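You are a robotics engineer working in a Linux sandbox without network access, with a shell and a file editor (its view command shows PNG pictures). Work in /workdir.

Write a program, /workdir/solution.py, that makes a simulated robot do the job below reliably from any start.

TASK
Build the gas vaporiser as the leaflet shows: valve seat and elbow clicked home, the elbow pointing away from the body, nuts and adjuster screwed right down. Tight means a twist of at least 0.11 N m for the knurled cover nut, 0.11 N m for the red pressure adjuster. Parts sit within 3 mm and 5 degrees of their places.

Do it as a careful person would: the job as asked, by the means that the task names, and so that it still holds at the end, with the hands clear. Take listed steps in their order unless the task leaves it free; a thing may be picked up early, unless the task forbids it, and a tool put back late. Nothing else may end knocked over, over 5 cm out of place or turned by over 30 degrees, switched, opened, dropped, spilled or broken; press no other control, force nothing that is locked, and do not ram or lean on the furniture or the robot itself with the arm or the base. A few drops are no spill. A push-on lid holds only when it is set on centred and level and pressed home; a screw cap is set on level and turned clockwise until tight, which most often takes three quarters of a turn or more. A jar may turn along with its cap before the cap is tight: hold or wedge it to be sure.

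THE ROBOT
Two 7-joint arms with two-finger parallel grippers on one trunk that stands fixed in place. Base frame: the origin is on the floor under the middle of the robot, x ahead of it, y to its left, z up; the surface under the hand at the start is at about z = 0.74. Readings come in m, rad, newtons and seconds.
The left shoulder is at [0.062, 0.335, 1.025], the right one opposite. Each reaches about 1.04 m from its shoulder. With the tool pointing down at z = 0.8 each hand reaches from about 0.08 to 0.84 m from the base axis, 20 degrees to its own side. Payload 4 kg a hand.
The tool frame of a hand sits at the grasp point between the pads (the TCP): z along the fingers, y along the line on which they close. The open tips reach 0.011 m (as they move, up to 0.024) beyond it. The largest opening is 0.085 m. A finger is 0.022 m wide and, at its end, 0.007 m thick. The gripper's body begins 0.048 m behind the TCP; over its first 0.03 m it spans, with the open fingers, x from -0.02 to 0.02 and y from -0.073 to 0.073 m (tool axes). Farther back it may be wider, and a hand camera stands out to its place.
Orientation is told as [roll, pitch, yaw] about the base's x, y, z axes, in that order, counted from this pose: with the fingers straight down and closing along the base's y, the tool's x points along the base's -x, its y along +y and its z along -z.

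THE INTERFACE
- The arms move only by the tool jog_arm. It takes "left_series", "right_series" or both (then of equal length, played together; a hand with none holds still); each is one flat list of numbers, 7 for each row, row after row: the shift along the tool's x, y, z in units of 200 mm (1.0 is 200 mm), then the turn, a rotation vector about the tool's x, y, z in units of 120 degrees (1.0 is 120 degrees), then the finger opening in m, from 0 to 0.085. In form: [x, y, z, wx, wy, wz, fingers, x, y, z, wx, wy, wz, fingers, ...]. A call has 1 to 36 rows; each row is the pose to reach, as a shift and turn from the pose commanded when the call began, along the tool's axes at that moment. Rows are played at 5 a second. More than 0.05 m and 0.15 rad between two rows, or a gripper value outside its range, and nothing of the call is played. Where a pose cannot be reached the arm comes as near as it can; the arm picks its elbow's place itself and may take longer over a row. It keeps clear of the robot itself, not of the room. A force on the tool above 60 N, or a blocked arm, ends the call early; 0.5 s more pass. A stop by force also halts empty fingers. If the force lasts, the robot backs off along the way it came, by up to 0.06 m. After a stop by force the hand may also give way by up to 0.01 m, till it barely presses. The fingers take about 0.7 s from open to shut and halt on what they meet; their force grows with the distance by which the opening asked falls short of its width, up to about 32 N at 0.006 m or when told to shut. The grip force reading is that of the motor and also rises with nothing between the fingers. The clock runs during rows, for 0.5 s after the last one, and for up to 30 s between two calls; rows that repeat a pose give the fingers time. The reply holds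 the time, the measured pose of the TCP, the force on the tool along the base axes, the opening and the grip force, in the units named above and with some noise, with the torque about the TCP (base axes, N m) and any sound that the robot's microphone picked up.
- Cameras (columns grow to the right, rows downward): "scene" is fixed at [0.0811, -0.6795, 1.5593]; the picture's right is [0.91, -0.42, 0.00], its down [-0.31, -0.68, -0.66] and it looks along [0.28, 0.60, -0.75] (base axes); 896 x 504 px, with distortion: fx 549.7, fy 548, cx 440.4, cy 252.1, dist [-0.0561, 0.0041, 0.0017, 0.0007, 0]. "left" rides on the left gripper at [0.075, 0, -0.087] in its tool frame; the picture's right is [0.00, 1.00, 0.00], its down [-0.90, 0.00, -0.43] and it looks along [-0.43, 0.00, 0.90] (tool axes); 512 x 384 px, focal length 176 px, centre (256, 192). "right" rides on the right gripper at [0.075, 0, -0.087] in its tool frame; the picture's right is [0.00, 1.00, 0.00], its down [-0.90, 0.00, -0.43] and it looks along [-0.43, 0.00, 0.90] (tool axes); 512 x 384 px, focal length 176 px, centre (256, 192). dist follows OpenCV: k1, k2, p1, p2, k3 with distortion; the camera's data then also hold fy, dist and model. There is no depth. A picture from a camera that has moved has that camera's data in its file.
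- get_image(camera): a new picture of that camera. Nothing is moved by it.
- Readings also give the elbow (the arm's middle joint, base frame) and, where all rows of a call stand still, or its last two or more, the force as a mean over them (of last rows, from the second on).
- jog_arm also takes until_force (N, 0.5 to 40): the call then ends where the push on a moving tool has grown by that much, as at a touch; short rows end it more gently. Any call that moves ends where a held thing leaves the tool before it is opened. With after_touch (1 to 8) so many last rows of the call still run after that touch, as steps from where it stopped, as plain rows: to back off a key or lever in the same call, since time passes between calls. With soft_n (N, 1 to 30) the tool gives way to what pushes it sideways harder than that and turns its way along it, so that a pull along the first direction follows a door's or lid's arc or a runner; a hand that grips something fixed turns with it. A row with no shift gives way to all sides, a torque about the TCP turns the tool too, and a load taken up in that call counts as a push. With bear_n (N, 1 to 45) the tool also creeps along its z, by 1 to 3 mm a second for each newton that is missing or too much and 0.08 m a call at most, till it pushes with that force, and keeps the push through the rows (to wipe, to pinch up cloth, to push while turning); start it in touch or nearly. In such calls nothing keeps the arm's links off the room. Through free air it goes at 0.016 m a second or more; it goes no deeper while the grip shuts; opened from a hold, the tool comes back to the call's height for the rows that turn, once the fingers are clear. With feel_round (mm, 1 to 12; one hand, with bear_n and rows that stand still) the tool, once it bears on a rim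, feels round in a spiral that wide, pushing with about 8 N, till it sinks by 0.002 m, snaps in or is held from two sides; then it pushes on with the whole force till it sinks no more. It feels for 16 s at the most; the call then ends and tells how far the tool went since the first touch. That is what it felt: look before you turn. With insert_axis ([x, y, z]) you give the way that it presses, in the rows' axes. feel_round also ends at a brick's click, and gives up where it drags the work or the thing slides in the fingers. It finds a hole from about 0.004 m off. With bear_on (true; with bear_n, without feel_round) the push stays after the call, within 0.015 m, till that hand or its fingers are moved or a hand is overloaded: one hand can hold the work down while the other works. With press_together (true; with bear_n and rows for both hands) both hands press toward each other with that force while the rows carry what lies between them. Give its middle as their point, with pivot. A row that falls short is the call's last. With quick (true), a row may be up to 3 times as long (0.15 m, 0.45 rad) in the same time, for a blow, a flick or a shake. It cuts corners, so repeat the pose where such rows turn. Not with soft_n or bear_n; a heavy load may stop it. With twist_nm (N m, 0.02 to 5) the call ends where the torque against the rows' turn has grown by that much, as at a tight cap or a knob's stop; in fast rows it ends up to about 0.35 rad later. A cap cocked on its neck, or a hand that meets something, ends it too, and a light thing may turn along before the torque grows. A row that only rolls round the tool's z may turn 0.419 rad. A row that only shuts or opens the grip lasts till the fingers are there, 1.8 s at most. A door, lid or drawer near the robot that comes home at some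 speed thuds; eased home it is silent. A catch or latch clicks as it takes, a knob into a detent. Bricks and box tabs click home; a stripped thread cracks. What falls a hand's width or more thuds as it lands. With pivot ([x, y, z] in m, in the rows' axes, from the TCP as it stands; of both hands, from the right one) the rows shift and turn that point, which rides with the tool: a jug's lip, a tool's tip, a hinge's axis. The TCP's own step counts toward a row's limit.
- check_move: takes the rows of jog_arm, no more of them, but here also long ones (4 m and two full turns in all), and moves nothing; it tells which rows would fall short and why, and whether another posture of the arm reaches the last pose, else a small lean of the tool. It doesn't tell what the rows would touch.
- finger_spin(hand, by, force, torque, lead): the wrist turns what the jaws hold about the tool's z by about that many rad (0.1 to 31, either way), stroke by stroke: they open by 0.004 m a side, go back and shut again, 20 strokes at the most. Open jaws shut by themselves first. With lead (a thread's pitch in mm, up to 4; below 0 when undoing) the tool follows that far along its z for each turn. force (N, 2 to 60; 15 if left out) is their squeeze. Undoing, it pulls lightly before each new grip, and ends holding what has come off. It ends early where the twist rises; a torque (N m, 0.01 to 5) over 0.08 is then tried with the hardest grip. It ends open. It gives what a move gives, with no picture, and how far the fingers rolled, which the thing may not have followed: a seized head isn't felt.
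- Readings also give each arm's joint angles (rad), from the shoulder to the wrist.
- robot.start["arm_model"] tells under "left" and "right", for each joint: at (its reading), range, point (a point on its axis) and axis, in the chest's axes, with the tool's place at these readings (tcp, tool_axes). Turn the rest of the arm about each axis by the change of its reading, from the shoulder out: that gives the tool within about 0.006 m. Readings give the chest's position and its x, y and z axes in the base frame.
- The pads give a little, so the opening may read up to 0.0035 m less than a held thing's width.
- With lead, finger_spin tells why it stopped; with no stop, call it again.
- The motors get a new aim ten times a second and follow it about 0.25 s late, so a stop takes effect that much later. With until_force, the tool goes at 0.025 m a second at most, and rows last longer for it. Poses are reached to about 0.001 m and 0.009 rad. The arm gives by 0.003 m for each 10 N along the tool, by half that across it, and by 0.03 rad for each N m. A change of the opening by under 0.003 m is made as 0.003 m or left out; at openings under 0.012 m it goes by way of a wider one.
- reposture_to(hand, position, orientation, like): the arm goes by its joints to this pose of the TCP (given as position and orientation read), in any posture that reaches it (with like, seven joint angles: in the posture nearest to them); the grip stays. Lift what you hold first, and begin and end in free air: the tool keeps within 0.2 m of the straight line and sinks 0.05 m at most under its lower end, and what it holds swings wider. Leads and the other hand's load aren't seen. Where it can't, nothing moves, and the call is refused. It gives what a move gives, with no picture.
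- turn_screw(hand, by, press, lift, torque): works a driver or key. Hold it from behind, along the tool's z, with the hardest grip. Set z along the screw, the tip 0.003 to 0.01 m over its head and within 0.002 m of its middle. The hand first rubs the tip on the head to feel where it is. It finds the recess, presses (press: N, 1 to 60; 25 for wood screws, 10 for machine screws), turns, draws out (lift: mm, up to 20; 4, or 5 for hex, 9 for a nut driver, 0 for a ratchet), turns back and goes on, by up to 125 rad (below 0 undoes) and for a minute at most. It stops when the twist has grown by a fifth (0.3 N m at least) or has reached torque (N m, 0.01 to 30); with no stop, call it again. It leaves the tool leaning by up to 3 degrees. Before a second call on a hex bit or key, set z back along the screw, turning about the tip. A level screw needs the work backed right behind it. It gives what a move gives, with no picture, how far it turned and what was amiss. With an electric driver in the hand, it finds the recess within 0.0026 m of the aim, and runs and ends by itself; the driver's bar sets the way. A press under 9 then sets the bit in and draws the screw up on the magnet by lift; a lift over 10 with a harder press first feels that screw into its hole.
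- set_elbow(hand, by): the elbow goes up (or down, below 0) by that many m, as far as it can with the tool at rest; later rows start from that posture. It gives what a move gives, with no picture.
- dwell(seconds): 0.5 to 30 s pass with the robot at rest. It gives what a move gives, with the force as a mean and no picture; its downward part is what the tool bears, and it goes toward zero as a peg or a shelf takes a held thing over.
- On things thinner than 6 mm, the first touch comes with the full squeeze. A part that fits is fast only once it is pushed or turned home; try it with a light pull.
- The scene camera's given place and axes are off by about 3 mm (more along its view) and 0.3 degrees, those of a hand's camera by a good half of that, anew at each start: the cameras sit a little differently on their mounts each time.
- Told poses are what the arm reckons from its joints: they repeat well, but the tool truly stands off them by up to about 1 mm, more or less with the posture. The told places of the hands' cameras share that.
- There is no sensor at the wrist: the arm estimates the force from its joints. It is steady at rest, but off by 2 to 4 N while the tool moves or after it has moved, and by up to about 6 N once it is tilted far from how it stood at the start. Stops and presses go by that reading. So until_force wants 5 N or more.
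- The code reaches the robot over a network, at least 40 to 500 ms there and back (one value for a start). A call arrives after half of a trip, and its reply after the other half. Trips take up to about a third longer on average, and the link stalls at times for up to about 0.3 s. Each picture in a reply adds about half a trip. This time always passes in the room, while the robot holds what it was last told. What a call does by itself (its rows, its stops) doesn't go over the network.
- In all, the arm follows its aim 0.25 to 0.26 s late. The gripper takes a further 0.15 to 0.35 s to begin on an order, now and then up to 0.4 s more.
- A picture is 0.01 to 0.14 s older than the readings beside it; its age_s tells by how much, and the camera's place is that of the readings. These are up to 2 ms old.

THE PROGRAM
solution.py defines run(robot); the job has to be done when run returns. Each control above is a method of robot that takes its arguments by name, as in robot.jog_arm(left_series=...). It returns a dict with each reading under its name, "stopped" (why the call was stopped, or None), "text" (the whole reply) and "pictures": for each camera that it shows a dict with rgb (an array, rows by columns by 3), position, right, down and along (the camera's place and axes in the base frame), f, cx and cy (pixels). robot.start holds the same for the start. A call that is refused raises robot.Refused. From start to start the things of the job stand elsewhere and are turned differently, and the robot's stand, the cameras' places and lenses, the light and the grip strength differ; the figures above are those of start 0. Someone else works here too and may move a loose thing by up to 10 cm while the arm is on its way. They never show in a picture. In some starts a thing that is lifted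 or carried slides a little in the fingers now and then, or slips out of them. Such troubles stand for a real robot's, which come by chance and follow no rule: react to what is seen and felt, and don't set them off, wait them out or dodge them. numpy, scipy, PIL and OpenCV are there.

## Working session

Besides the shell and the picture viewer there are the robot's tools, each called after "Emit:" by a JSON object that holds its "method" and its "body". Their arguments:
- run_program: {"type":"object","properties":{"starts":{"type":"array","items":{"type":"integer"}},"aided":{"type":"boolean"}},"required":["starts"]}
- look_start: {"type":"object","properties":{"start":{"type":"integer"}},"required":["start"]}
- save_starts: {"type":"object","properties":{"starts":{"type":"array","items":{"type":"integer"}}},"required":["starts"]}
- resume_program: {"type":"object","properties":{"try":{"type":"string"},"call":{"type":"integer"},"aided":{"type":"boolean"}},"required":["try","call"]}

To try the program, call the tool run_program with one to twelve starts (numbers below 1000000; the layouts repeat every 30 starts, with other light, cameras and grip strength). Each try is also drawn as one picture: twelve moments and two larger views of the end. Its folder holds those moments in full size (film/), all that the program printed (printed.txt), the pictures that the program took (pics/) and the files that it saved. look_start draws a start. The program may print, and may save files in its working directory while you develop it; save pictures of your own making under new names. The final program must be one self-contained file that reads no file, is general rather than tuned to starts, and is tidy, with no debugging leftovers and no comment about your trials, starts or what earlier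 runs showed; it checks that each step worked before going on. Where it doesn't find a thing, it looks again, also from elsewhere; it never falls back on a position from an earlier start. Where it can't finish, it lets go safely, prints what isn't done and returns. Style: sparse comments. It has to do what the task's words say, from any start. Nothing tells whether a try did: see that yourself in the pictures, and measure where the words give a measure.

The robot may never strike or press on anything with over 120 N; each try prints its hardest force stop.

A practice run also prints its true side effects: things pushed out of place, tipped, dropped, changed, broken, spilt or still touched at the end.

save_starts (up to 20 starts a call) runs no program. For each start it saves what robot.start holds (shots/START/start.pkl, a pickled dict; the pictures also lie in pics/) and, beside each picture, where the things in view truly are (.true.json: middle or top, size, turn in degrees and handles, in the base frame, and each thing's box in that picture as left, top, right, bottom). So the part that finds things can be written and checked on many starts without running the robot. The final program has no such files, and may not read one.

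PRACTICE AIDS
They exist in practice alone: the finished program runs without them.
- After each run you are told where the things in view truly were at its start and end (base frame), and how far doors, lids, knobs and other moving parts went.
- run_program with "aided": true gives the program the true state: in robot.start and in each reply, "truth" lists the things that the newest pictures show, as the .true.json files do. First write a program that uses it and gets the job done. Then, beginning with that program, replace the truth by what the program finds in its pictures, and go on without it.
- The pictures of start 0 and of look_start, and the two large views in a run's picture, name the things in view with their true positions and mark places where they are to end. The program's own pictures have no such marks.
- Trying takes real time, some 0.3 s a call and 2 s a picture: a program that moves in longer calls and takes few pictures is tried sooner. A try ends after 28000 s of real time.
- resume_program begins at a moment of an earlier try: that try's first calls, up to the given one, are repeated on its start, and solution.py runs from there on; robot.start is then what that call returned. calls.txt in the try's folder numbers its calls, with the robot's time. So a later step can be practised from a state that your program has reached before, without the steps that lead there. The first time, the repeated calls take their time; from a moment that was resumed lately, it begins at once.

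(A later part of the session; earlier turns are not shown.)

```bash
cd /workdir; cat src/f_job.py
```

```text
# ---------------------------------------------------------------- getting about, looking, taking

def lowest_tip(pose, width):
    return min((pose @ (x, y, tip_reach(width)))[2] for x in (-0.011, 0.011) for y in (-width / 2, width / 2))


def pinch(thing):
    """For a part in any posture: the middle and width of a grip, and the yaws at which it can be made."""
    kind, pose = thing.kind, thing.pose
    if kind is ELBOW and thing.posture != 'upright':
        return pose @ (0.0115, 0, 0.02), 0.049, pose.yaw + rad([90, 270])
    centre = pose @ (0, 0, (kind.tips + kind.height) / 2)
    if thing.posture == 'lying':
        return centre, kind.width, heading(pose.R[:, 2]) + rad([0, 180])
    if kind is ROCKER:
        centre = centre - 0.0135 * pose.R[:, 0]
    return centre, kind.width, pose.yaw + (rad([0, 180]) if kind.period == 360 else kind.turns)


class Hands:
    """Both arms over the bench."""

    def __init__(self, robot):
        self.robot, self.reading = robot, robot.start
        self.arms = [Arm(self, 'left'), Arm(self, 'right')]
        self.bench = Bench()
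        self.active, self.last_seen, self.clicks, self.tried = None, np.array([0.5, 0.0, TABLE]), 0, []

    def use(self, arm):
        if self.active not in (None, arm):
            self.park(self.active)
        self.active = arm

    def park(self, arm):
        """Takes an arm out of the way, and back into its usual posture if it has left that."""
        if not arm.contorted:
            try:
                return self.travel(arm, arm.parking)
            except Setback:
                pass
        high = at_height(arm.aim.p, TABLE + 0.27)
        for p in (high, np.minimum(high, (0.45, 1, 2))):
            arm.move(Pose(p, arm.aim.R))
            arm.resync()
        if arm.tool.p[2] < TABLE + 0.17:
            raise Setback(f'the {arm.name} arm does not get clear')
        return arm.repose(arm.parking)

    def cost(self, arm, pose, opening=None, ignore=None, body=True):
        """How awkward a pose is; infinite if it is out of reach or touches something."""
        if not arm.reaches(pose) or arm.stretch(pose.shifted(at_height((0, 0), TABLE + 0.1 - pose.p[2]))) > 0.728:
            return np.inf
        gap = self.bench.clearance(*arm.spheres([pose], opening), ignore, body)
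        if gap < 0.002:
            return np.inf
        return (max(0, 1 - gap / 0.025) * 3 + (arm.winding(pose) / rad(150)) ** 4 + max(0, arm.crossing(pose) - 0.8) * 5
                + ((arm.stretch(pose) - 0.48) / 0.24) ** 2 + 0.05 * abs(arm.winding(pose) - arm.winding(arm.aim)))

    def travel(self, arm, goal, opening=None, descend=True):
        """Rises as far as needed to pass over everything, goes across and, if asked to, down to the goal."""
        for z in TABLE + np.arange(0.085, 0.33, 0.008):
            ends = [Pose(at_height(pose.p, max(z, pose.p[2])), pose.R) for pose in (arm.aim, goal)]
            path = ends[:1] + arm.steps(*ends, 0.015)
            gap = self.bench.clearance(*arm.spheres(path, max(arm.opening, opening or 0)))
            if gap > 0.012 and min(map(arm.stretch, path)) > 0.258:
                break
        if ends[0].p[2] > arm.aim.p[2] + 0.002:
            arm.go(ends[0], step=0.025)
        arm.go(*ends[1:], *[goal] * descend, opening=opening)

    def look_down(self, arm, point, height, yaw=None, opening=None):
        """A picture from straight above a point, or from as near to that as can be."""
        self.use(arm)
        if arm.contorted and not arm.hold and arm.aim.R[2, 2] < -0.99:
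            self.park(arm)
        yaw = yaw_of(arm.aim.R) if yaw is None else yaw
        inward = -flat(arm.bearing(point))
        options = []
        for turn in rad(np.arange(-180, 180, 15)):
            R = down(yaw + turn)
            for back, up in ((0, 0), (0, 0.02), (0, 0.04), (0.03, 0), (-0.04, 0), (0.03, 0.04), (0.07, 0.02), (0, 0.08)):
                pose = Pose(at_height(point, TABLE + height + up) + back * inward - R @ CAMERA_AT, R)
                options.append((0.4 * abs(turn) + 25 * up + 40 * abs(back), pose))
        for _, pose in sorted(options, key=lambda option: option[0]):
            if arm.reaches(pose) and self.bench.clearance(*arm.spheres([pose], opening)) > 0.0125:
                self.travel(arm, pose, opening)
                return arm.look()
        raise Setback('there is no place from which to look')

    def nearest_arm(self, p):
        return min(self.arms, key=lambda arm: abs(norm(p[:2] - arm.shoulder[:2]) - 0.4) - 0.05 * (arm is self.active))

    def overview(self, p):
        arm = self.nearest_arm(p)
        return Patches(self.look_down(arm, p - arm.side * 0.075 * EY, 0.28, arm.side * np.pi / 2, 0.085))

    def survey(self):
        bench = self.bench
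        for x in (0.5, 0.4):
            bench.pictures += [self.overview(np.array([x, y, TABLE])) for y in (-0.42, -0.26, -0.1, 0.1, 0.26, 0.42)]
            bench.leaflet = bench.find_leaflet(bench.pictures)
            bench.body = bench.find_body(bench.pictures)
            if bench.body is not None:
                for patches in bench.pictures:
                    bench.notice(patches)
                return
        raise Setback('the body was not found')

    def calibrate(self, arm):
        """Three pictures of the body from round about tell how the camera really sits on the hand."""
        bench = self.bench
        for _ in range(3):
            self.find_body(arm)
            centre = bench.body.p - flat(arm.bearing(bench.body.p)) * max(0, arm.stretch(Pose(bench.body.p, TOOL_DOWN)) - 0.66)
            views = []
            for yaw in rad([90, 180, 270])[::arm.side] + arm.bearing(centre):
                self.travel(arm, Pose(centre + 0.095 * EZ, down(yaw)), 0.085)
                views.append(arm.look())
            body, score = fit(views, bench.shape, bench.body, [5e-3, 5e-3, 0, 0, 0, 0.1], (4, 4, 3, 3, 2, 2, 1.5, 1.5),
                              [2e-3] * 3 + [rad(0.2)] * 3)
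            if score > 0.5:
                bench.body = body
                return
            arm.mount[:] = 0
        raise Setback(f'the {arm.name} camera does not show the body clearly')

    def fit_body(self, view, least=0.5):
        """The body's exact pose, if the picture shows it about where it was."""
        bench = self.bench
        body, _ = search(view, bench.shape, bench.body, 0.006, rad([-3, -1.5, 0, 1.5, 3]))
        body, score = fit([view], bench.shape, body, [2e-3, 2e-3, 5e-4, 0, 0, 0.03])
        return Pose(at_height(body.p, TABLE), body.R) if score > least else None

    def find_body(self, arm, yaw=None):
        """Looks at the body from above, and round about if it is no longer there. Returns the picture."""
        bench, last = self.bench, self.bench.body.p
        for shift in [(0, 0, 0), (0, 0, 0), 0.1 * EY, -0.1 * EY, -0.1 * EX, 0.1 * EX]:
            view = self.look_down(arm, bench.body.p, 0.19, yaw)
            body = self.fit_body(view)
            if body:
                bench.body = body
                return view
            moved = bench.find_body([Patches(self.look_down(arm, last + shift, 0.28, yaw))])
            bench.body = moved or bench.body
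        raise Setback('the body was not found')

    def seek(self, kind):
        """The best known part of a kind; if there is none, looks from more and more places."""
        bench = self.bench
        alike = [thing.p for thing in bench.things if thing.kind.colours == kind.colours]
        places = [np.array([x, y, TABLE]) for x in (0.36, 0.5, 0.64) for y in np.arange(-0.48, 0.5, 0.16)]
        places = [self.last_seen] + sorted(places, key=lambda p: norm(p - self.last_seen))
        while True:
            found = [thing for thing in bench.things if thing.kind is kind]
            if found:
                return min(found, key=lambda thing: norm(thing.p - bench.body.p) - 2 * min(thing.score, 0.5))
            if alike and (len(places) < 18 or kind not in bench.dropped):
                p = alike.pop()
                bench.notice(Patches(self.look_down(self.nearest_arm(p), p, 0.17)))
            elif places:
                bench.notice(self.overview(places.pop(0)))
            else:
                return None

    def inspect(self, arm, thing, yaw=None):
        """The part as seen from close above; None if it is not there or is something else."""
        bench, kind, self.last_seen = self.bench, thing.kind, thing.p
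        try:
            view = self.look_down(arm, thing.p, 0.16 + kind.radius / 3, yaw, min(0.085, pinch(thing)[1] + 0.016))
        finally:
            bench.forget(thing)
        bench.notice(Patches(view))
        least = 0.3 if kind not in bench.dropped else 0.7 if kind.rim else 0.42
        there = [new for new in bench.things if new.kind is kind and norm(new.p - thing.p) < 0.015]
        bench.things = [new for new in bench.things if new not in there or new.score > least]
        return next((new for new in there if new.view is view and new.score > least), None)

    def upside_down(self, arm, thing, grasp):
        """Whether a standing part has its narrow foot on top, judged from above and from the side."""
        self.travel(arm, grasp, thing.kind.width + 0.016, descend=False)
        views, sigma = (thing.view, arm.look()), [1e-3, 1e-3, 0, 0, 0, 0]
        upright, flipped = (np.mean([fit([view], shape, thing.pose, sigma, (2, 1.5, 1.5))[1] for view in views])
                            for shape in (thing.kind.shape, posed(thing.kind.shape, thing.kind.flip)))
        return upright < flipped + 0.11

    def close_on(self, arm, grasp, opening, slack=0.002):
        """Comes down to a pose and shuts the fingers; returns their width."""
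        self.travel(arm, grasp, min(0.085, opening), descend=False)
        if arm.feel(grasp, 8):
            if arm.tool.p[2] > grasp.p[2] + slack:
                raise Blocked('a finger came down on something')
            arm.ease()
        arm.grip(0)
        return arm.width

    def take(self, arm, thing, grasp):
        """Comes down on a part, shuts the fingers on it and lifts it."""
        width = pinch(thing)[1]
        if not -0.003 < self.close_on(arm, grasp, width + 0.016) - width < 0.002:
            raise Setback(f'the fingers missed the {thing.kind.name}')
        self.bench.forget(thing)
        arm.hold = Hold(thing, arm.tool, arm.width)
        arm.rise(0.02)
        return arm.hold

    def in_hand(self, arm, view):
        """How far a picture shows the held part off its place between the fingers; raises if it has slid."""
        hold, hidden = arm.hold, view.held
        shape = posed(hold.kind.shape, Pose((0, 0, 0), hold.pose.R))
        sigma, view.held = [4e-4, 1e-3, 2e-3, 0, 0, 0.02 * bool(hold.kind.period)], ()
        fits = [fit([view], shape, view.tool @ Pose(hold.pose.p + sag * EZ), sigma, (2, 2, 1.5, 1.5))
                for sag in (0, 0.003, 0.006)]
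        pose, score = fits[np.argmax([score for _, score in fits] - np.array([0, 0.03, 0.06]))]
        view.held, off = hidden, view.tool.inv() @ pose.p - hold.pose.p
        hold.sag = off[2] if hold.sag is None else hold.sag
        if score < 0.3 or norm(off[:2]) > 0.0018 or off[2] > min(hold.sag + 0.0023, 0.0038):
            raise Setback(f'the {hold.kind.name} has slid in the fingers')
        return off

    def set_down(self, arm, pose):
        """Lowers the held part till it stands on the table, with the tool near a pose, and lets go."""
        hold = arm.hold
        self.travel(arm, pose, descend=False)
        arm.go(pose.shifted(0.02 * EZ), step=0.02)
        arm.feel(pose.shifted(-0.04 * EZ), 6, 0.002)
        arm.release(0.014)
        self.leave(arm, hold.kind, arm.tool @ hold.pose.p)

    def leave(self, arm, kind, p):
        """Rises from a part that has been moved and looks how it has come to lie."""
        self.last_seen = at_height(p, TABLE)
        arm.rise(0.05)
        self.bench.dropped.add(kind)
        self.bench.notice(Patches(self.look_down(arm, self.last_seen, 0.17)))

    def free_spots(self, thing):
        """Spots on the table with room for a part, the handiest first."""
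        spots = [np.array([x, y, TABLE]) for x in np.arange(0.3, 0.66, 0.025) for y in np.arange(-0.4, 0.4, 0.025)]
        spots.sort(key=lambda p: norm(p - thing.p) + norm(p - (0.48, 0, TABLE)))
        return (p for p in spots if self.bench.free(p, thing.kind.radius + 0.01, thing))

    def put_aside(self, arm):
        """Sets the held part on a free spot with the hand upright, whichever way it hangs there."""
        hold = arm.hold
        hang = max(tip_reach(hold.width) + 0.003, hold.spheres[:, 2:].sum(1).max())
        for p in self.free_spots(hold.thing):
            for turn in rad([0, 45, -45, 90, -90, 180]):
                pose = Pose(p + hang * EZ, down(yaw_of(arm.aim.R) + turn))
                if self.cost(arm, pose) < 2:
                    return self.set_down(arm, pose)
        return self.set_down(arm, hold.taken)

    def drag_out(self, arm, thing):
        """Draws a part that lies too close to something for a grip into the open, with the finger tips on its top."""
        bench, low = self.bench, thing.middle
        top = at_height(low, 2 * low[2] - TABLE)
        way = 0.04 * max((flat(a) for a in rad(np.arange(0, 360, 15))), key=lambda d: sum(
            min(0.02, bench.clearance((low + k * d)[None], np.zeros(1), thing)) for k in (0.006, 0.012, 0.025, 0.04)))
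        touches = [Pose(top + k * way, down(yaw, lean)) @ Pose((0, 0, -tip_reach(0)))
                   for k, yaw, lean in product((0, 0.1), rad(np.arange(0, 360, 15)), rad([0, 14, -14, 28, -28]))]
        touch = max((pose for pose in touches if arm.reaches(pose) and arm.reaches(pose.shifted(way))), default=None,
                    key=lambda pose: min(0.004, bench.clearance(*arm.spheres([pose], 0), thing)) - pose.R[2, 2] / 100)
        if touch is None:
            raise Setback(f'the {thing.kind.name} is out of reach')
        self.travel(arm, touch, 0, descend=False)
        arm.feel(touch.shifted(-0.005 * EZ), 6, 0.003)
        arm.play(arm.steps(arm.aim, arm.aim.shifted(way), 0.004), bear_n=5)
        bench.forget(thing)
        self.leave(arm, thing.kind, thing.p + way)

    def retrieve(self, thing):
        """Gets hold of a part in an awkward place by any grip that has room, and puts it aside."""
        bench, kind, options = self.bench, thing.kind, []
        for arm, (centre, axis, length), yaw, lean, shift in product(
                self.arms, thing.handles, rad(np.arange(0, 360, 15)), rad([0, 14, -14, 28, -28]), (0, 0.006, -0.006)):
            R = down(yaw, lean)
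            along = abs(axis @ R[:, 1])
            width = along * length + np.sqrt(1 - along ** 2) * kind.width
            grasp = Pose(centre, R) @ Pose((shift, 0, 0.004 - tip_reach(width)))
            grasp = grasp.shifted(max(0, TABLE + 0.002 - lowest_tip(grasp, width)) * EZ)
            if arm.reaches(grasp) and arm.reaches(grasp.shifted(0.06 * EZ)):
< truncated lines 284-412 >
...elf.look_down(arm, around + 0.045 * flat(a), 0.19 + kind.radius / 2, opening=0.085))
                        for a in rad([0, 120, 240])]
            bench.body = self.fit_body(pictures[0].view) or bench.find_body(pictures, 0.6) or bench.body
            thing = bench.find_stray(pictures, kind, around, bench.body @ step.place(step.rest)) or thing
            if thing is None or norm(thing.p - around) < 0.04:
                break
            around = thing.p
        if thing:
            self.lost = around if self.lost is None else self.lost
            bench.things = [other for other in bench.things
                            if other.kind is not kind or norm(other.p - thing.p) > kind.radius + 0.005] + [thing]
            try:
                self.retrieve(thing)
            finally:
                bench.forget(thing)
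        self.lost = None
        return thing

    def account_for(self, step):
        """After a drop, finds the part again, and takes back the steps whose parts it has knocked off."""
        bench, kind = self.bench, step.kind
        if self.lost is not None:
            arm, self.last_seen = self.nearest_arm(self.lost), self.lost
            bench.dropped.add(kind)
            known = [thing.p for thing in bench.things]
            bench.notice(Patches(self.look_down(arm, self.lost, 0.2, opening=0.085)))
            if not any(thing.kind is kind and thing.score > (0.7 if kind.rim else 0.45)
                       and all(norm(thing.p - p) > 0.005 for p in known) for thing in bench.things):
                self.recover_stray(step, self.lost)
            self.lost = None
        if self.shaken and bench.done and bench.done[-1].kind in (ROCKER, SPRING, NYLON):
            last = bench.done[-1]
            self.find_body(self.active)
            if not self.sits(self.active, last):
                self.lost = bench.body.p
                bench.done.pop()
                raise Setback(f'the {last.kind.name} was knocked out of its place')
        self.shaken = False

    def fetch(self, step):
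        """Ends with the step's part upright in a hand that reaches its place."""
        bench, kind = self.bench, step.kind
        for _ in range(10):
            known = self.seek(kind)
            if known is None:
                if not self.recover_stray(step, bench.body.p):
                    raise Setback(f'the {kind.name} was not found')
                continue
            if known.posture == 'upright':
                planned, grasp, _ = self.plan(step, known, self.arms)
                arm = planned or self.nearest_arm(known.p)
            else:
                planned, grasp, arm = None, None, self.arm_to_turn(known)
            thing = self.inspect(arm, known, grasp and yaw_of(grasp.R))
            if thing is None:
                bench.missed.append(known.p)
                if kind in bench.dropped:
                    self.recover_stray(step, known.p)
                continue
            _, grasp, grip = self.plan(step, thing, [arm]) if thing.posture == 'upright' else (None, None, None)
            if grasp and kind.necked and kind in bench.dropped and self.upside_down(arm, thing, grasp):
                thing.flip()
            if thing.posture != 'upright':
                self.turn_up(self.arm_to_turn(thing), thing)
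            elif grasp:
                hold = self.take(arm, thing, grasp)
                if kind not in (COVER, ELBOW):
                    hold.pose.R = grip.R.T
                hold.pose.p[1] = 0
                hold.pose.p[1] = self.in_hand(arm, arm.look())[1]
                return arm
            elif planned or not self.plan(step, thing, self.arms)[0]:
                self.relocate(arm, thing, lambda there: self.plan(step, there, self.arms)[0])
        raise Setback(f'the {kind.name} could not be taken')

    def line_up(self, arm, step):
        """Brings the held part over its place; returns the tool's pose with the part about to enter."""
        bench, grip = self.bench, arm.hold.pose.inv()
        for _ in range(3):
            turn = min(step.turns, key=lambda turn: self.placing_cost(arm, step, turn, grip))
            self.in_hand(arm, self.find_body(arm, yaw_of((bench.body @ step.place(0, turn) @ grip).R)))
            if self.placing_cost(arm, step, turn, grip) == np.inf:
                raise Setback(f'the place of the {step.kind.name} is out of reach')
            goal = bench.body @ step.place(step.entry + 0.0025, turn) @ grip
            self.travel(arm, goal, descend=False)
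            view = arm.look()
            self.in_hand(arm, view)
            body, score = fit([view], bench.shape, bench.body, [1e-3, 1e-3, 0, 0, 0, 0.005])
            if len(view.outline(bench.shape, body)[0]) < 20 or (score > 0.25 and norm(body.p - bench.body.p) < 0.0025):
                return goal
        raise Setback('the body does not stay in its place')

    def lower(self, arm, step, goal, feel_round):
        """Lowers the held part from a pose till it bears; returns how far it stays above its place."""
        def height():
            return (arm.tool @ arm.hold.pose.p)[2] - TABLE - step.rest

        arm.settle(goal, arm.hold.pose.p)
        arm.feel(arm.aim.shifted(-(height() + 0.005) * EZ), step=0.001)
        for options in ({}, {'feel_round': 2})[:1 + feel_round]:
            if height() > 0.0015:
                arm.bear(9, **options)
        above = height()
        arm.ease()
        return above

    def insert(self, arm, step):
        """Puts the held part into its place. If it catches, feels round, and then tries rings of spots."""
        for radius, spots in ((0, 0), (0.0009, 6), (0.0017, 10)):
            goal = self.line_up(arm, step)
            over = arm.aim
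            shifts = [np.zeros(3)] + [radius * flat(2 * np.pi * i / spots) for i in range(spots)]
            for shift in () if arm.feel(goal.shifted(0.004 * EZ)) else shifts:
                above = self.lower(arm, step, goal.shifted(shift), not spots)
                if abs(above) < 0.0022:
                    return
                arm.go(Pose(at_height(arm.aim.p, goal.p[2] + 0.004), arm.aim.R), step=0.01)
                if not 0 < above < step.entry - step.rest + 0.002:
                    break
            arm.go(Pose(at_height(arm.aim.p, over.p[2]), arm.aim.R), step=0.01)
        self.shaken = True
        raise Setback(f'the {step.kind.name} does not go in')

    def sits(self, arm, step):
        """Whether a picture from where the hand is, or else one from above, shows the part in its place."""
        bench, done = self.bench, self.bench.done
        bench.done = done if step in done else done + [step]
        try:
            for look in [arm.look] * (step.kind is not COVER) + [lambda: self.find_body(arm)]:
                view = look()
                bench.body = self.fit_body(view) or bench.body
                place = bench.body @ step.place(step.rest)
                pose, score = fit([view], step.kind.shape, place, [1e-3, 1e-3, 0, 0, 0, 0.03 * bool(step.kind.period)])
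                if score > 0.25 and norm(pose.p - place.p) < 0.0025 and abs(wrap(pose.yaw - place.yaw)) < rad(4):
                    if step.kind is NYLON:
                        return not shows_bare_spring(view, place)
                    return step.kind is not COVER or shows_spring_seat(view, place)
            return False
        finally:
            bench.done = done

    def regrip(self, arm, step):
        """Shuts the fingers on the inserted part again."""
        if arm.opening < 0.003 < arm.width:
            arm.release(0.006)
        self.find_body(arm, yaw_of((self.bench.body @ self.seat).R))
        width = self.close_on(arm, self.bench.body @ self.seat, step.kind.width + 0.006)
        if abs(width - step.kind.width) > 0.003:
            raise Dropped(f'the {step.kind.name} is not in its place', arm.tool.p)

    def holds_fast(self, arm, step):
        """Tries the inserted part with a light pull, and keeps the fingers shut on it."""
        self.regrip(arm, step)
        start = arm.aim
        fast = arm.feel(start.shifted(0.005 * EZ), 6, 0.001)
        arm.move(start)
        return fast

    def take_out(self, arm, step, why):
        arm.hold, self.seat, self.shaken = self.hold, None, True
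        arm.rise(step.entry - step.rest + 0.005)
        raise Setback(f'the {step.kind.name} {why}')

    def fell_in(self, arm, step):
        """Whether a part that slipped out over its place has come to rest there; if so, takes it again."""
        miss = (self.bench.body @ step.place(step.rest)).p - arm.tool @ self.hold.pose.p
        seat, arm.hold = self.bench.body.inv() @ arm.tool.shifted(miss), None
        if norm(miss[:2]) > 0.006:
            return False
        arm.rise(0.04)
        try:
            if not self.sits(arm, step):
                return False
        except Setback:
            return False
        self.seat = seat
        self.regrip(arm, step)
        return True

    def put_in(self, step):
        """Brings a part to its place. A threaded one stays between the jaws; any other is let go and checked."""
        self.account_for(step)
        arm = self.fetch(step)
        self.clicks, self.turns, self.hold = 0, 0.0, arm.hold
        try:
            self.insert(arm, step)
            self.seat = self.bench.body.inv() @ arm.tool
        except Dropped:
            if not self.fell_in(arm, step):
                raise
        if step.lead:
            return
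        arm.release(0.008 if step.kind.rim else 0.005)
        arm.rise(0.04)
        if not self.sits(arm, step) and step not in self.redone:
            self.redone.add(step)
            self.regrip(arm, step)
            if not self.clicks:
                self.take_out(arm, step, 'does not sit right')
            arm.release(0.005)
            arm.rise(0.04)

    def click_home(self, arm, step):
        """Presses on the part with shut fingers. If no click is heard, a light pull tells whether it holds."""
        top = self.bench.body @ step.place(step.rest + step.kind.height + tip_reach(0))
        press = min((top @ Pose((0, 0, 0), down(side)) for side in (0, np.pi)),
                    key=lambda pose: self.cost(arm, pose, 0, body=False) + abs(arm.winding(pose) - arm.winding(arm.aim)))
        self.travel(arm, press, 0, descend=False)
        arm.grip(0)
        arm.feel(press.shifted(-0.008 * EZ), 6, 0.002)
        if abs(arm.tool.p[2] - press.p[2]) < 0.004:
            for force in (32, 40, 45):
                arm.bear(force)
                if self.clicks:
                    break
            arm.ease()
        arm.rise(0.04)
        if not self.clicks:
            if not self.holds_fast(arm, step):
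                self.take_out(arm, step, 'did not click')
            arm.release(0.005)
            arm.rise(0.04)

    def tighten(self, arm, step):
        """Gives the thread a last turn while pressing the body to the table, then tries the twist."""
        arm.grip(0)
        arm.bear(8)
        arm.play([arm.aim @ Pose((0, 0, 0), rz(rad(a))) for a in (0, 3, 6, 9, 12, 12)], bear_n=8)
        arm.ease()
        arm.grip(step.kind.width + 0.008)
        return arm.spin(0.2, 0.13, step.lead)[1] and arm.width > step.kind.width / 2

    def screw_down(self, arm, step):
        """Runs the thread down two turns at a time, the hand going down with it, till it is tight."""
        travel = (step.rest - step.home) / MM / step.lead
        limit, doubts = max(self.turns, travel) + 4, 0
        if arm.opening > 0 or arm.width < step.kind.width / 2:
            self.regrip(arm, step)
        while self.turns < limit and doubts < 3:
            rolled, seated = arm.spin(4 * np.pi, 0.08, step.lead)
            self.turns += max(0.25, rolled / (2 * np.pi))
            self.seat.p[2] = step.rest + self.hold.pose.p[2] - 0.7 * step.lead * MM * min(self.turns, travel)
            if arm.width < step.kind.width / 2 or (seated and self.turns < travel - 2.5):
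                doubts += 1
                self.regrip(arm, step)
                continue
            arm.go(Pose(at_height(arm.aim.p, TABLE + self.seat.p[2]), down(yaw_of(arm.aim.R))))
            if seated and self.tighten(arm, step):
                return arm.rise(0.04)
        if not self.holds_fast(arm, step):
            self.take_out(arm, step, 'does not take the thread')
        raise Setback(f'the {step.kind.name} does not come down tight')

    def install(self):
        step = self.step
        if self.seat is None:
            self.put_in(step)
        if step.lead:
            self.screw_down(self.active, step)
        elif step.clicks:
            self.click_home(self.active, step)
        self.bench.done.append(step)
        self.seat = None

    def recover(self, error):
        """Gets clear and puts down what is still in the hand."""
        arm = self.active
        if isinstance(error, Dropped):
            arm.hold, self.seat, self.lost = None, None, error.where
            self.shaken |= norm(self.lost - self.bench.body.p) < 0.08 + self.step.kind.radius
        if not arm.hold and arm.tool.p[2] < TABLE + 0.14:
            if arm.opening < 0.003 < arm.width:
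                arm.grip(arm.width + 0.006)
            arm.move(arm.aim.shifted(0.05 * EZ), step=0.02)
            arm.resync()
        if isinstance(error, Stalled):
            self.park(arm)
        if arm.hold:
            self.lost = None
            try:
                self.put_aside(arm)
            except Blocked:
                self.lost = at_height(arm.tool.p, TABLE)
                arm.release(0.008)
                raise

    def attempt(self, action):
        error = None
        for _ in range(10):
            try:
                if error and self.active:
                    self.recover(error)
                return action()
            except Setback as setback:
                print(f'Trying again: {setback}')
                error = setback
        raise error

    def prepare(self):
        for arm in self.arms:
            arm.repose(arm.parking)
        self.active = None
        self.survey()
        for arm in self.arms[::-1]:
            self.calibrate(arm)

    def build(self):
        self.attempt(self.prepare)
        for _ in range(2 * len(STEPS)):
            self.attempt(self.install)
            if len(self.bench.done) == len(STEPS):
                return
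        raise Setback('parts keep coming out of their places')

    def stand_clear(self):
        arm = self.active
        for action in (lambda: self.recover(None), lambda: arm.hold and arm.release(0.008), lambda: self.park(arm)):
            try:
                action()
            except Setback as setback:
                print(setback)


def run(robot):
    job = Job(robot)
    try:
        job.build()
    except Setback as error:
        print('Not done:', ', '.join(step.kind.name for step in STEPS if step not in job.bench.done), f'({error})')
    if job.active:
        job.stand_clear()
```

```bash
cd /workdir; sed -n 268,416p src/f_job.py
```

```text
        arm.feel(touch.shifted(-0.005 * EZ), 6, 0.003)
        arm.play(arm.steps(arm.aim, arm.aim.shifted(way), 0.004), bear_n=5)
        bench.forget(thing)
        self.leave(arm, thing.kind, thing.p + way)

    def retrieve(self, thing):
        """Gets hold of a part in an awkward place by any grip that has room, and puts it aside."""
        bench, kind, options = self.bench, thing.kind, []
        for arm, (centre, axis, length), yaw, lean, shift in product(
                self.arms, thing.handles, rad(np.arange(0, 360, 15)), rad([0, 14, -14, 28, -28]), (0, 0.006, -0.006)):
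            R = down(yaw, lean)
            along = abs(axis @ R[:, 1])
            width = along * length + np.sqrt(1 - along ** 2) * kind.width
            grasp = Pose(centre, R) @ Pose((shift, 0, 0.004 - tip_reach(width)))
            grasp = grasp.shifted(max(0, TABLE + 0.002 - lowest_tip(grasp, width)) * EZ)
            if arm.reaches(grasp) and arm.reaches(grasp.shifted(0.06 * EZ)):
                gap = bench.clearance(*arm.spheres([grasp], width + 0.008), thing)
                cost = 400 * max(0, 0.005 - gap) + 60 * abs(shift) + 3 * min(along, 1.1 - along)
                cost += 4 * norm(np.cross(axis, R[:, 2])) if kind.rim else abs(lean)
                cost += 20 * along * (kind is ROCKER)
                cost += sum(norm(old.p - grasp.p) < 0.01 and abs(old.R[:, 1] @ R[:, 1]) > 0.9 for old in self.tried)
                options.append((cost + (arm.winding(grasp) / rad(150)) ** 4, arm, grasp, width, centre))
        if not options:
            raise Setback(f'the {kind.name} is out of reach')
        _, arm, grasp, width, centre = min(options, key=lambda option: option[0])
        self.tried.append(grasp)
        self.use(arm)
        try:
            found = self.close_on(arm, grasp, width + 0.008, 0.007)
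        except Blocked:
            if norm(thing.p - bench.body.p) < 0.06 or thing.middle[2] > TABLE + 0.02:
                raise
            return self.drag_out(arm, thing)
        if found < 0.008:
            bench.missed.append(centre)
            raise Setback(f'the fingers missed the {kind.name}')
        start, on_body = arm.aim, not kind.rim and distance(centre, bench.body_cylinders()).min() < 0.012
        if arm.feel(start.shifted(0.012 * EZ), 8, 0.003) or (on_body and not self.fit_body(arm.look(), 0.35)):
            arm.feel(start, 6, 0.003)
            raise Setback(f'the {kind.name} is caught')
        bench.forget(thing)
        arm.hold = Hold(thing, start, arm.width)
        self.put_aside(arm)

    def relocate(self, arm, thing, suits):
        """Moves a part to a free spot, turned as needed, where it suits."""
        kind, (centre, width, yaws) = thing.kind, pinch(thing)
        tips = kind.tips if thing.posture == 'upright' else 0.003
        across = np.cross(flat(arm.bearing(centre)), EZ)
        options = []
        for lean, yaw in product(rad([0, 7, -7, 14, -14]), yaws):
            grasp = Pose(centre, rot(lean * across) @ down(yaw)) @ Pose((0, 0, 0.005 - tip_reach(width)))
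            grasp = grasp.shifted((TABLE + tips - lowest_tip(grasp, width)) * EZ)
            askew = abs(lean * grasp.R[:, 1] @ np.cross(across, EZ))
            options.append((self.cost(arm, grasp, width + 0.016, thing) + 8 * abs(lean) + 20 * askew, grasp))
        cost, grasp = min(options, key=lambda option: option[0])
        for p in self.free_spots(thing) if cost < np.inf else ():
            for turn in rad([0, 45, -45, 90, -90, 135, -135, 180]):
                carry = Pose(p - thing.p) @ pivoted(thing.p, rz(turn))
                if self.cost(arm, carry @ grasp, width + 0.016, thing) < 3 and suits(thing.carried(carry)):
                    self.use(arm)
                    return self.set_down(arm, carry @ self.take(arm, thing, grasp).taken)
        return self.retrieve(thing)

    def tilts(self, arm, thing):
        """Ways to take a fallen part with a leaning hand and turn it over: (cost, grasp, end)."""
        centre, width, yaws = pinch(thing)
        tops = [flat(heading(thing.pose.R[:, 2]))] if thing.posture == 'lying' else [flat(yaw) for yaw in yaws[::2]]
        angle, ways = np.arccos(thing.pose.R[2, 2]) if thing.posture == 'lying' else np.pi / 2, []
        for top in tops:
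            over = pivoted(centre, rot(np.cross(top, EZ) * angle))
            after = over @ thing.pose
            foot = after.p[2] - (thing.posture != 'lying') * thing.kind.width / 2
            over = over.shifted((TABLE - foot) * EZ)
            for lean, side in ((angle / 3, 1), (angle * 2 / 3, -1)):
                z = -np.cos(lean) * EZ - np.sin(lean) * top
                x = side * (np.cos(lean) * top - np.sin(lean) * EZ)
                grasp = Pose(centre + (0.006 - tip_reach(width)) * z, np.c_[x, np.cross(z, x), z])
                grasp = grasp.shifted(max(0, TABLE + 0.0012 - lowest_tip(grasp, width)) * EZ)
                grasp = grasp.shifted(max(0, TABLE + 0.0005 - lowest_tip(over @ grasp, width)) * top)
                first = self.cost(arm, grasp, width + 0.016, thing.original)
                for turn in rad(np.arange(-180, 180, 30)) if first < np.inf else ():
                    end = pivoted(centre, rz(turn)) @ over @ grasp
                    cost = first + self.cost(arm, end, width + 0.016, thing.original) + 0.3 * abs(turn)
                    path = arm.steps(grasp.shifted(0.05 * EZ), end.shifted(0.05 * EZ), turn=0.25) if cost < np.inf else []
                    if path and all(0.285 < arm.stretch(pose) < 0.715 and arm.keeps_off_wall(pose) for pose in path) \
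                            and self.bench.clearance(*arm.spheres(path, width), thing.original) > 0.01:
                        ways.append((cost, grasp, end))
        return sorted(ways, key=lambda way: way[0])

    def arm_to_turn(self, thing):
        """The arm that can best turn a fallen part where it lies, or else the nearest."""
        costs = {arm: way[0] for arm in self.arms for way in self.tilts(arm, thing)[:1]}
        return min(costs, key=costs.get) if costs else self.nearest_arm(thing.p)

    def turn_up(self, arm, thing):
        """Stands a lying part up, or lays an upside-down one on its side; if need be, moves it first."""
        self.use(arm)
        for _, grasp, end in self.tilts(arm, thing)[:6]:
            if arm.can_follow([grasp.shifted(0.06 * EZ), grasp, end.shifted(0.05 * EZ), end]):
                self.take(arm, thing, grasp)
                return self.set_down(arm, end)
        return self.relocate(arm, thing, lambda there: norm(there.p - thing.p) + norm(there.pose.R - thing.pose.R) > 0.05
                             and any(way[0] < 2 for way in self.tilts(arm, there)))


# ---------------------------------------------------------------- the build

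class Job(Hands):
    def __init__(self, robot):
        super().__init__(robot)
        self.hold = None  # how the present step's part was taken
        self.seat = None  # the tool's pose on the body once the present step's part is in
        self.lost = None  # where the present step's part was dropped, till it is found
        self.shaken, self.redone, self.turns = False, set(), 0.0

    @property
    def step(self):
        return next(step for step in STEPS if step not in self.bench.done)

    def plan(self, step, thing, arms):
        """The easiest way to take a standing part straight to its place: the arm, its pose and that pose on the part."""
        kind, options = step.kind, []
        for arm in arms:
            for side in (0, np.pi):
                grip = Pose((step.shift, 0, kind.tips + tip_reach(kind.width)), down(side))
                first, grasp = min(((self.cost(arm, pose, kind.width + 0.016, thing.original), pose) for pose in
                                    (thing.pose @ Pose((0, 0, 0), rz(turn)) @ grip for turn in kind.turns)),
                                   key=lambda option: option[0])
                then = min(self.placing_cost(arm, step, turn, grip) for turn in step.turns)
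                options.append((first + then + 0.4 * (arm is not self.active), arm, grasp, grip))
        best = min(options, key=lambda option: option[0])
        return best[1:] if best[0] < np.inf else (None, None, None)

    def placing_cost(self, arm, step, turn, grip):
        high, low = (self.bench.body @ step.place(z, turn) @ grip for z in (step.entry + 0.04, step.home))
        reaches = arm.reaches(high) and arm.reaches(low)
        return min(20, self.cost(arm, low, step.kind.width + 0.01, body=False)) if reaches else np.inf

    def recover_stray(self, step, around):
        """Looks from three sides for a part that does not lie plainly on the table, and puts it there."""
        bench, kind, thing = self.bench, step.kind, None
        for _ in range(2):
            arm = self.nearest_arm(around)
            pictures = [Patches(self.look_down(arm, around + 0.045 * flat(a), 0.19 + kind.radius / 2, opening=0.085))
                        for a in rad([0, 120, 240])]
            bench.body = self.fit_body(pictures[0].view) or bench.find_body(pictures, 0.6) or bench.body
            thing = bench.find_stray(pictures, kind, around, bench.body @ step.place(step.rest)) or thing
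            if thing is None or norm(thing.p - around) < 0.04:
```

```bash
cd /workdir; cat src/a_core.py src/d_arm.py
```

```text
"""Builds the gas vaporiser in the order of its leaflet."""
import copy
import re
from itertools import product

import cv2
import numpy as np
from scipy import ndimage
from scipy.spatial.transform import Rotation

MM = 1e-3
TABLE = 0.74
EX, EY, EZ = np.eye(3)
TOOL_DOWN = np.diag([-1.0, 1.0, -1.0])
CAMERA_AT = np.array([0.075, 0.0, -0.087])
CAMERA_AXES = Rotation.from_euler('zy', [90, -25.5], degrees=True).as_matrix()
WRIST_AT = np.array([0.0, 0.0, -0.3095])
UPPER_ARM, FOREARM = 0.421, 0.314
WALL = 0.6  # the arm's joints stay on the near side of this y
rad = np.radians
norm = np.linalg.norm


class Setback(Exception):
    """Something did not go as planned; the step may be tried again."""


class Blocked(Setback):
    """The hand met something on a way that should have been free."""


class Stalled(Setback):
    """The arm does not get to a pose from the posture it is in."""


class Dropped(Setback):
    """The part is neither in the fingers nor in its place."""

    def __init__(self, text, where):
        super().__init__(text)
        self.where = at_height(where, TABLE)


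def rot(v):
    return cv2.Rodrigues(np.asarray(v, float))[0]


def rotvec(R):
    return Rotation.from_matrix(R).as_rotvec()


def rz(a):
    return rot([0.0, 0.0, a])


def wrap(a):
    return (a + np.pi) % (2 * np.pi) - np.pi


def unit(v):
    return v / norm(v)


def heading(v):
    return np.arctan2(v[1], v[0])


def flat(a):
    return np.array([np.cos(a), np.sin(a), 0.0])


def at_height(p, z):
    return np.array([p[0], p[1], z])


def down(yaw, pitch=0.0):
    return rz(yaw) @ rot([0.0, -pitch, 0.0]) @ TOOL_DOWN


def yaw_of(R):
    return heading(R[:, 1]) - np.pi / 2


def tip_reach(width):
    """How far the finger tips stand beyond the TCP at this opening."""
    return np.sqrt(0.0575 ** 2 - (width / 2 - 0.0055) ** 2) - 0.0334


class Pose:
    def __init__(self, p, R=None):
        self.p = np.array(p, float)
        self.R = np.eye(3) if R is None else np.array(R, float)

    def __matmul__(self, other):
        if isinstance(other, Pose):
            return Pose(self.p + self.R @ other.p, self.R @ other.R)
        return np.asarray(other, float) @ self.R.T + self.p

    def inv(self):
        return Pose(-self.R.T @ self.p, self.R.T)

    def shifted(self, d):
        return Pose(self.p + d, self.R)

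    @property
    def yaw(self):
        return heading(self.R[:, 0])


def pivoted(point, R):
    return Pose(point - R @ point, R)


# ---------------------------------------------------------------- one arm

def hand_spheres(opening):
    """The gripper, its camera and the wrist as spheres (x, y, z, radius) in the tool's frame."""
    tip, half, knuckle = tip_reach(opening), opening / 2, 0.043 + 0.14 * opening
    finger = np.array([(-0.006, half + 0.004, tip - 0.005, 0.006), (0.006, half + 0.004, tip - 0.005, 0.006),
                       (0, half + 0.007, tip - 0.02, 0.012), (0, half + 0.017, tip - 0.04, 0.014),
                       (0, (half + 0.017 + knuckle) / 2, -0.04, 0.016), (0, knuckle, -0.062, 0.02)])
    rest = [(0, 0, -0.085, 0.042), (0.07, 0, -0.1, 0.024), (0.04, 0, -0.11, 0.03)]
    rest += [(0, 0, z, 0.052) for z in np.arange(-0.14, -0.33, -0.045)]
    return np.vstack([finger, finger * (1, -1, 1, 1), rest])


def leaning(pose):
    return pose.R[2, 2] > -0.95


class Hold:
    """A part in the fingers: its pose in the tool's frame, and the tool's pose when it was taken."""

    def __init__(self, thing, tool, width):
        self.thing, self.kind, self.taken, self.width = thing, thing.kind, tool, width
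        self.pose, self.sag = tool.inv() @ thing.pose, None

    @property
    def spheres(self):
        kind = self.kind
        if kind.rim:
            P = [ring(0, 0, 7, r, gap=14)[0] for r in np.arange(kind.rim[1] - 8, 0, -14)]
            P = np.vstack(P + [(*s, 7) for s in STUDS if kind is COVER]) * MM
            return np.c_[self.pose @ P, np.full(len(P), 0.008)]
        return np.r_[self.pose @ (0, 0, kind.height / 2), np.hypot(kind.radius, kind.height / 2)][None]


class Arm:
    def __init__(self, job, name):
        self.job, self.robot, self.name = job, job.robot, name
        self.side = 1 if name == 'left' else -1
        start = job.reading
        chest = Pose(start['chest position'], np.transpose(start['chest axes']))
        self.shoulder = chest @ start['arm_model'][name]['point'][1]
        self.parking = Pose((0.35, self.side * 0.48, 1.0), down(self.side * np.pi / 2))
        self.mount, self.offsets, self.hold = np.zeros(6), [np.zeros(3)], None
        self.aim, self.opening = self.tool, min(0.085, self.width)

    def read(self, what):
        return np.array(self.job.reading[f'{self.name}_{what}'])

    @property
    def tool(self):
        """The measured pose, in the frame in which the camera's places are told."""
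        R = Rotation.from_euler('xyz', self.read('orientation')).as_matrix() @ TOOL_DOWN
        return Pose(self.read('position') + np.median(self.offsets[-25:], axis=0), R)

    @property
    def width(self):
        return float(self.read('width'))

    @property
    def contorted(self):
        q = self.read('joint angles')
        return q[5] < 0.3 or max(abs(q[2]), abs(q[4])) > 1.3

    def bearing(self, p):
        return heading(np.asarray(p)[:2] - self.shoulder[:2])

    def stretch(self, pose):
        return norm(pose @ WRIST_AT - self.shoulder)

    def winding(self, pose):
        """The wrist's roll, counted from the middle of its range."""
        return wrap(yaw_of(pose.R) - self.bearing(pose @ WRIST_AT) - np.pi)

    def crossing(self, pose):
        """The angle by which the arm points across the trunk."""
        return -self.side * self.bearing(pose @ WRIST_AT)

    def elbows(self, pose):
        """The elbow at its highest, and as far to the left as a leaning hand may take it."""
        stretch, fingers = self.stretch(pose), pose.R[:, 2]
        out = unit(pose @ WRIST_AT - self.shoulder)
        left = unit(np.cross(EZ, out))
        up = np.cross(out, left)
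        along = (stretch ** 2 + UPPER_ARM ** 2 - FOREARM ** 2) / (2 * stretch)
        swivel = min(np.pi / 2, np.arctan2(-fingers @ left, -fingers @ up) + 0.5)
        return [self.shoulder + along * out + np.sqrt(UPPER_ARM ** 2 - along ** 2) * side
                for side in (up, np.cos(swivel) * up + np.sin(swivel) * left)]

    def keeps_off_wall(self, pose):
        wrist = pose @ WRIST_AT
        return not leaning(pose) or (max(self.elbows(pose)[1][1], wrist[1] + 0.1) < WALL and wrist[0] < 0.72)

    def reaches(self, pose):
        if not 0.262 < self.stretch(pose) < 0.715 or abs(self.winding(pose)) > rad(152) or self.crossing(pose) > rad(62):
            return False
        bend = np.arccos(unit(pose @ WRIST_AT - self.elbows(pose)[0]) @ pose.R[:, 2])
        return not leaning(pose) or (0.45 < bend < 1.9 and self.keeps_off_wall(pose))

    def spheres(self, poses, opening=None):
        local = hand_spheres(self.opening if opening is None else opening)
        if self.hold:
            local = np.vstack([hand_spheres(self.hold.width), self.hold.spheres])
        return np.array([pose @ local[:, :3] for pose in poses]), local[:, 3]

    def look(self):
        view = View(self.robot.get_image(camera=self.name)['pictures'][self.name], self.width, self.mount)
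        self.offsets.append(view.tool.p - self.read('position'))
        if self.hold:
            view.held = self.hold.spheres
        return view

    def series(self, poses):
        rows = [self.aim.inv() @ pose for pose in poses]
        values = [v for row in rows for v in (*(row.p / 0.2), *(rotvec(row.R) / rad(120)), self.opening)]
        return {self.name + '_series': [float(v) for v in values]}

    def call(self, control, **arguments):
        """Runs a control that moves the arm; returns why it stopped, if it did."""
        try:
            self.job.reading = reply = control(**arguments)
        except self.robot.Refused as refusal:
            raise Setback(f'the {self.name} arm refused a move: {refusal}') from refusal
        self.job.clicks += bool(re.search('heard:.*(snap|click)', reply['text']))
        return reply['stopped']

    def play(self, poses, opening=None, **options):
        """Plays poses as rows; returns why the call stopped, if it did."""
        self.opening = self.opening if opening is None else float(np.clip(opening, 0, 0.085))
        stopped = self.call(self.robot.jog_arm, **self.series(poses), **options)
        self.aim = self.tool if stopped or 'bear_n' in options else poses[-1]
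        if self.hold and (self.width < self.hold.width / 2 or 'left the tool' in (stopped or '')):
            raise Dropped(f'the {self.hold.kind.name} slipped out of the fingers', self.tool.p)
        return stopped

    def steps(self, a, b, step=0.04, turn=0.13):
        """Poses from a to b; the yaw goes the way round that the wrist allows."""
        yaws = [self.bearing(x @ WRIST_AT) + np.pi + self.winding(x) for x in (a, b)]
        if abs(wrap(yaws[1] - yaws[0])) < 0.3:
            yaws[1] = yaws[0] + wrap(yaws[1] - yaws[0])
        lean = rz(-yaws[0]) @ a.R
        change = rotvec(rz(-yaws[1]) @ b.R @ lean.T)
        n = int(max(norm(b.p - a.p) / step, np.hypot(yaws[1] - yaws[0], norm(change)) / turn)) + 1
        return [Pose(a.p + k * (b.p - a.p), rz(yaws[0] + k * (yaws[1] - yaws[0])) @ rot(k * change) @ lean)
                for k in np.arange(1, n + 1) / n]

    def path(self, poses, step=0.04, turn=0.13):
        return [pose for a, b in zip(poses, poses[1:]) for pose in self.steps(a, b, step, turn)]

    def can_follow(self, targets):
        poses = self.path([self.aim, *targets], 0.25, 0.5)
        try:
            return 'every row is in reach' in self.robot.check_move(**self.series(poses))['text']
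        except self.robot.Refused:
            return False

    def move(self, *targets, opening=None, step=0.04, **options):
        poses = self.path([self.aim, *targets], step)
        while poses:
            limit = 0.7 if any(map(leaning, poses[:36])) else 2.9
            far_round = [norm(rotvec(self.aim.R.T @ pose.R)) > limit for pose in poses[:36]]
            n = far_round.index(True) if any(far_round) else len(far_round)
            stopped = self.play(poses[:n], opening, **options)
            if self.read('elbow')[1] > WALL - 0.06:
                self.call(self.robot.set_elbow, hand=self.name, by=0.12)
            if stopped:
                return stopped
            poses = poses[n:]
        return None

    def resync(self):
        """In free air the commanded pose is the measured one, give or take the joints' friction."""
        shift, turn = self.tool.p - self.aim.p, rotvec(self.tool.R @ self.aim.R.T)
        far = norm(shift) > 0.002 or norm(turn) > 0.014
        share = 1.0 if far else 0.3
        self.aim = Pose(self.aim.p + share * shift, rot(share * turn) @ self.aim.R)
        return far

    def go(self, *targets, **options):
        """A move through free air that has to arrive."""
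        for _ in range(3):
            stopped = self.move(*targets, **options)
            if stopped:
                raise Blocked(f'the {self.name} arm was stopped: {stopped}')
            if not self.resync():
                return
            targets = targets[-1:]
        if norm(self.tool.p - targets[-1].p) > 0.005 or norm(rotvec(self.tool.R.T @ targets[-1].R)) > 0.05:
            raise Stalled(f'the {self.name} arm does not reach its pose')

    def rise(self, by):
        self.go(self.aim.shifted(by * EZ), step=0.02)

    def feel(self, goal, force=7, step=0.005):
        """Moves slowly towards a pose; returns whether it touched something first."""
        return self.move(goal, step=step, until_force=force) is not None

    def bear(self, force, **options):
        self.play([self.aim] * 8, bear_n=force, **options)

    def ease(self):
        """Takes the push off the tool."""
        push = self.read('contact_force')[2]
        if push > 5:
            self.play([self.aim.shifted(0.0003 * (push - 3) * EZ)] * 2)
        self.aim = self.tool

    def grip(self, opening):
        self.play([self.aim], opening)

    def release(self, by):
        self.hold = None
        self.grip(self.width + by)

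    def settle(self, goal, point, tolerance=0.00025):
        """Comes down to a pose till a point of the tool is sideways exactly where it would be there."""
        want, aim = goal @ point, goal
        for attempt in range(5):
            above = aim.shifted(0.004 * EZ)
            if self.move(above, above, aim):
                raise Setback(f'the {self.name} arm was stopped on its way down')
            error = want - self.tool @ point
            if norm(error[:2]) < tolerance * (1 + 0.25 * attempt):
                break
            aim = aim.shifted(error * (0.9 if attempt == 0 else 0.6))

    def spin(self, by, torque, lead):
        """Turns what is between the jaws clockwise; returns how far, and whether the twist was reached."""
        self.hold = None
        stopped = self.call(self.robot.finger_spin, hand=self.name, by=by, force=20, torque=torque, lead=lead)
        self.aim, self.opening = self.tool, self.width
        rolled = re.search(r'fingers rolled: (-?[\d.]+)', self.job.reading['text'])
        return float(rolled.group(1)) if rolled else 0.0, 'twist' in (stopped or '')

    def repose(self, pose):
        """Goes by the joints to a pose high over the table, into the posture with the elbow up."""
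        like = [self.crossing(pose), 0.5, 0.0, 1.7, 0.0, 0.95, -self.side * self.winding(pose)]
        angles = Rotation.from_matrix(pose.R @ TOOL_DOWN).as_euler('xyz')
        self.call(self.robot.reposture_to, hand=self.name, position=pose.p.tolist(), orientation=angles.tolist(),
                  like=[float(v) for v in like])
        self.aim = pose
        self.resync()
```

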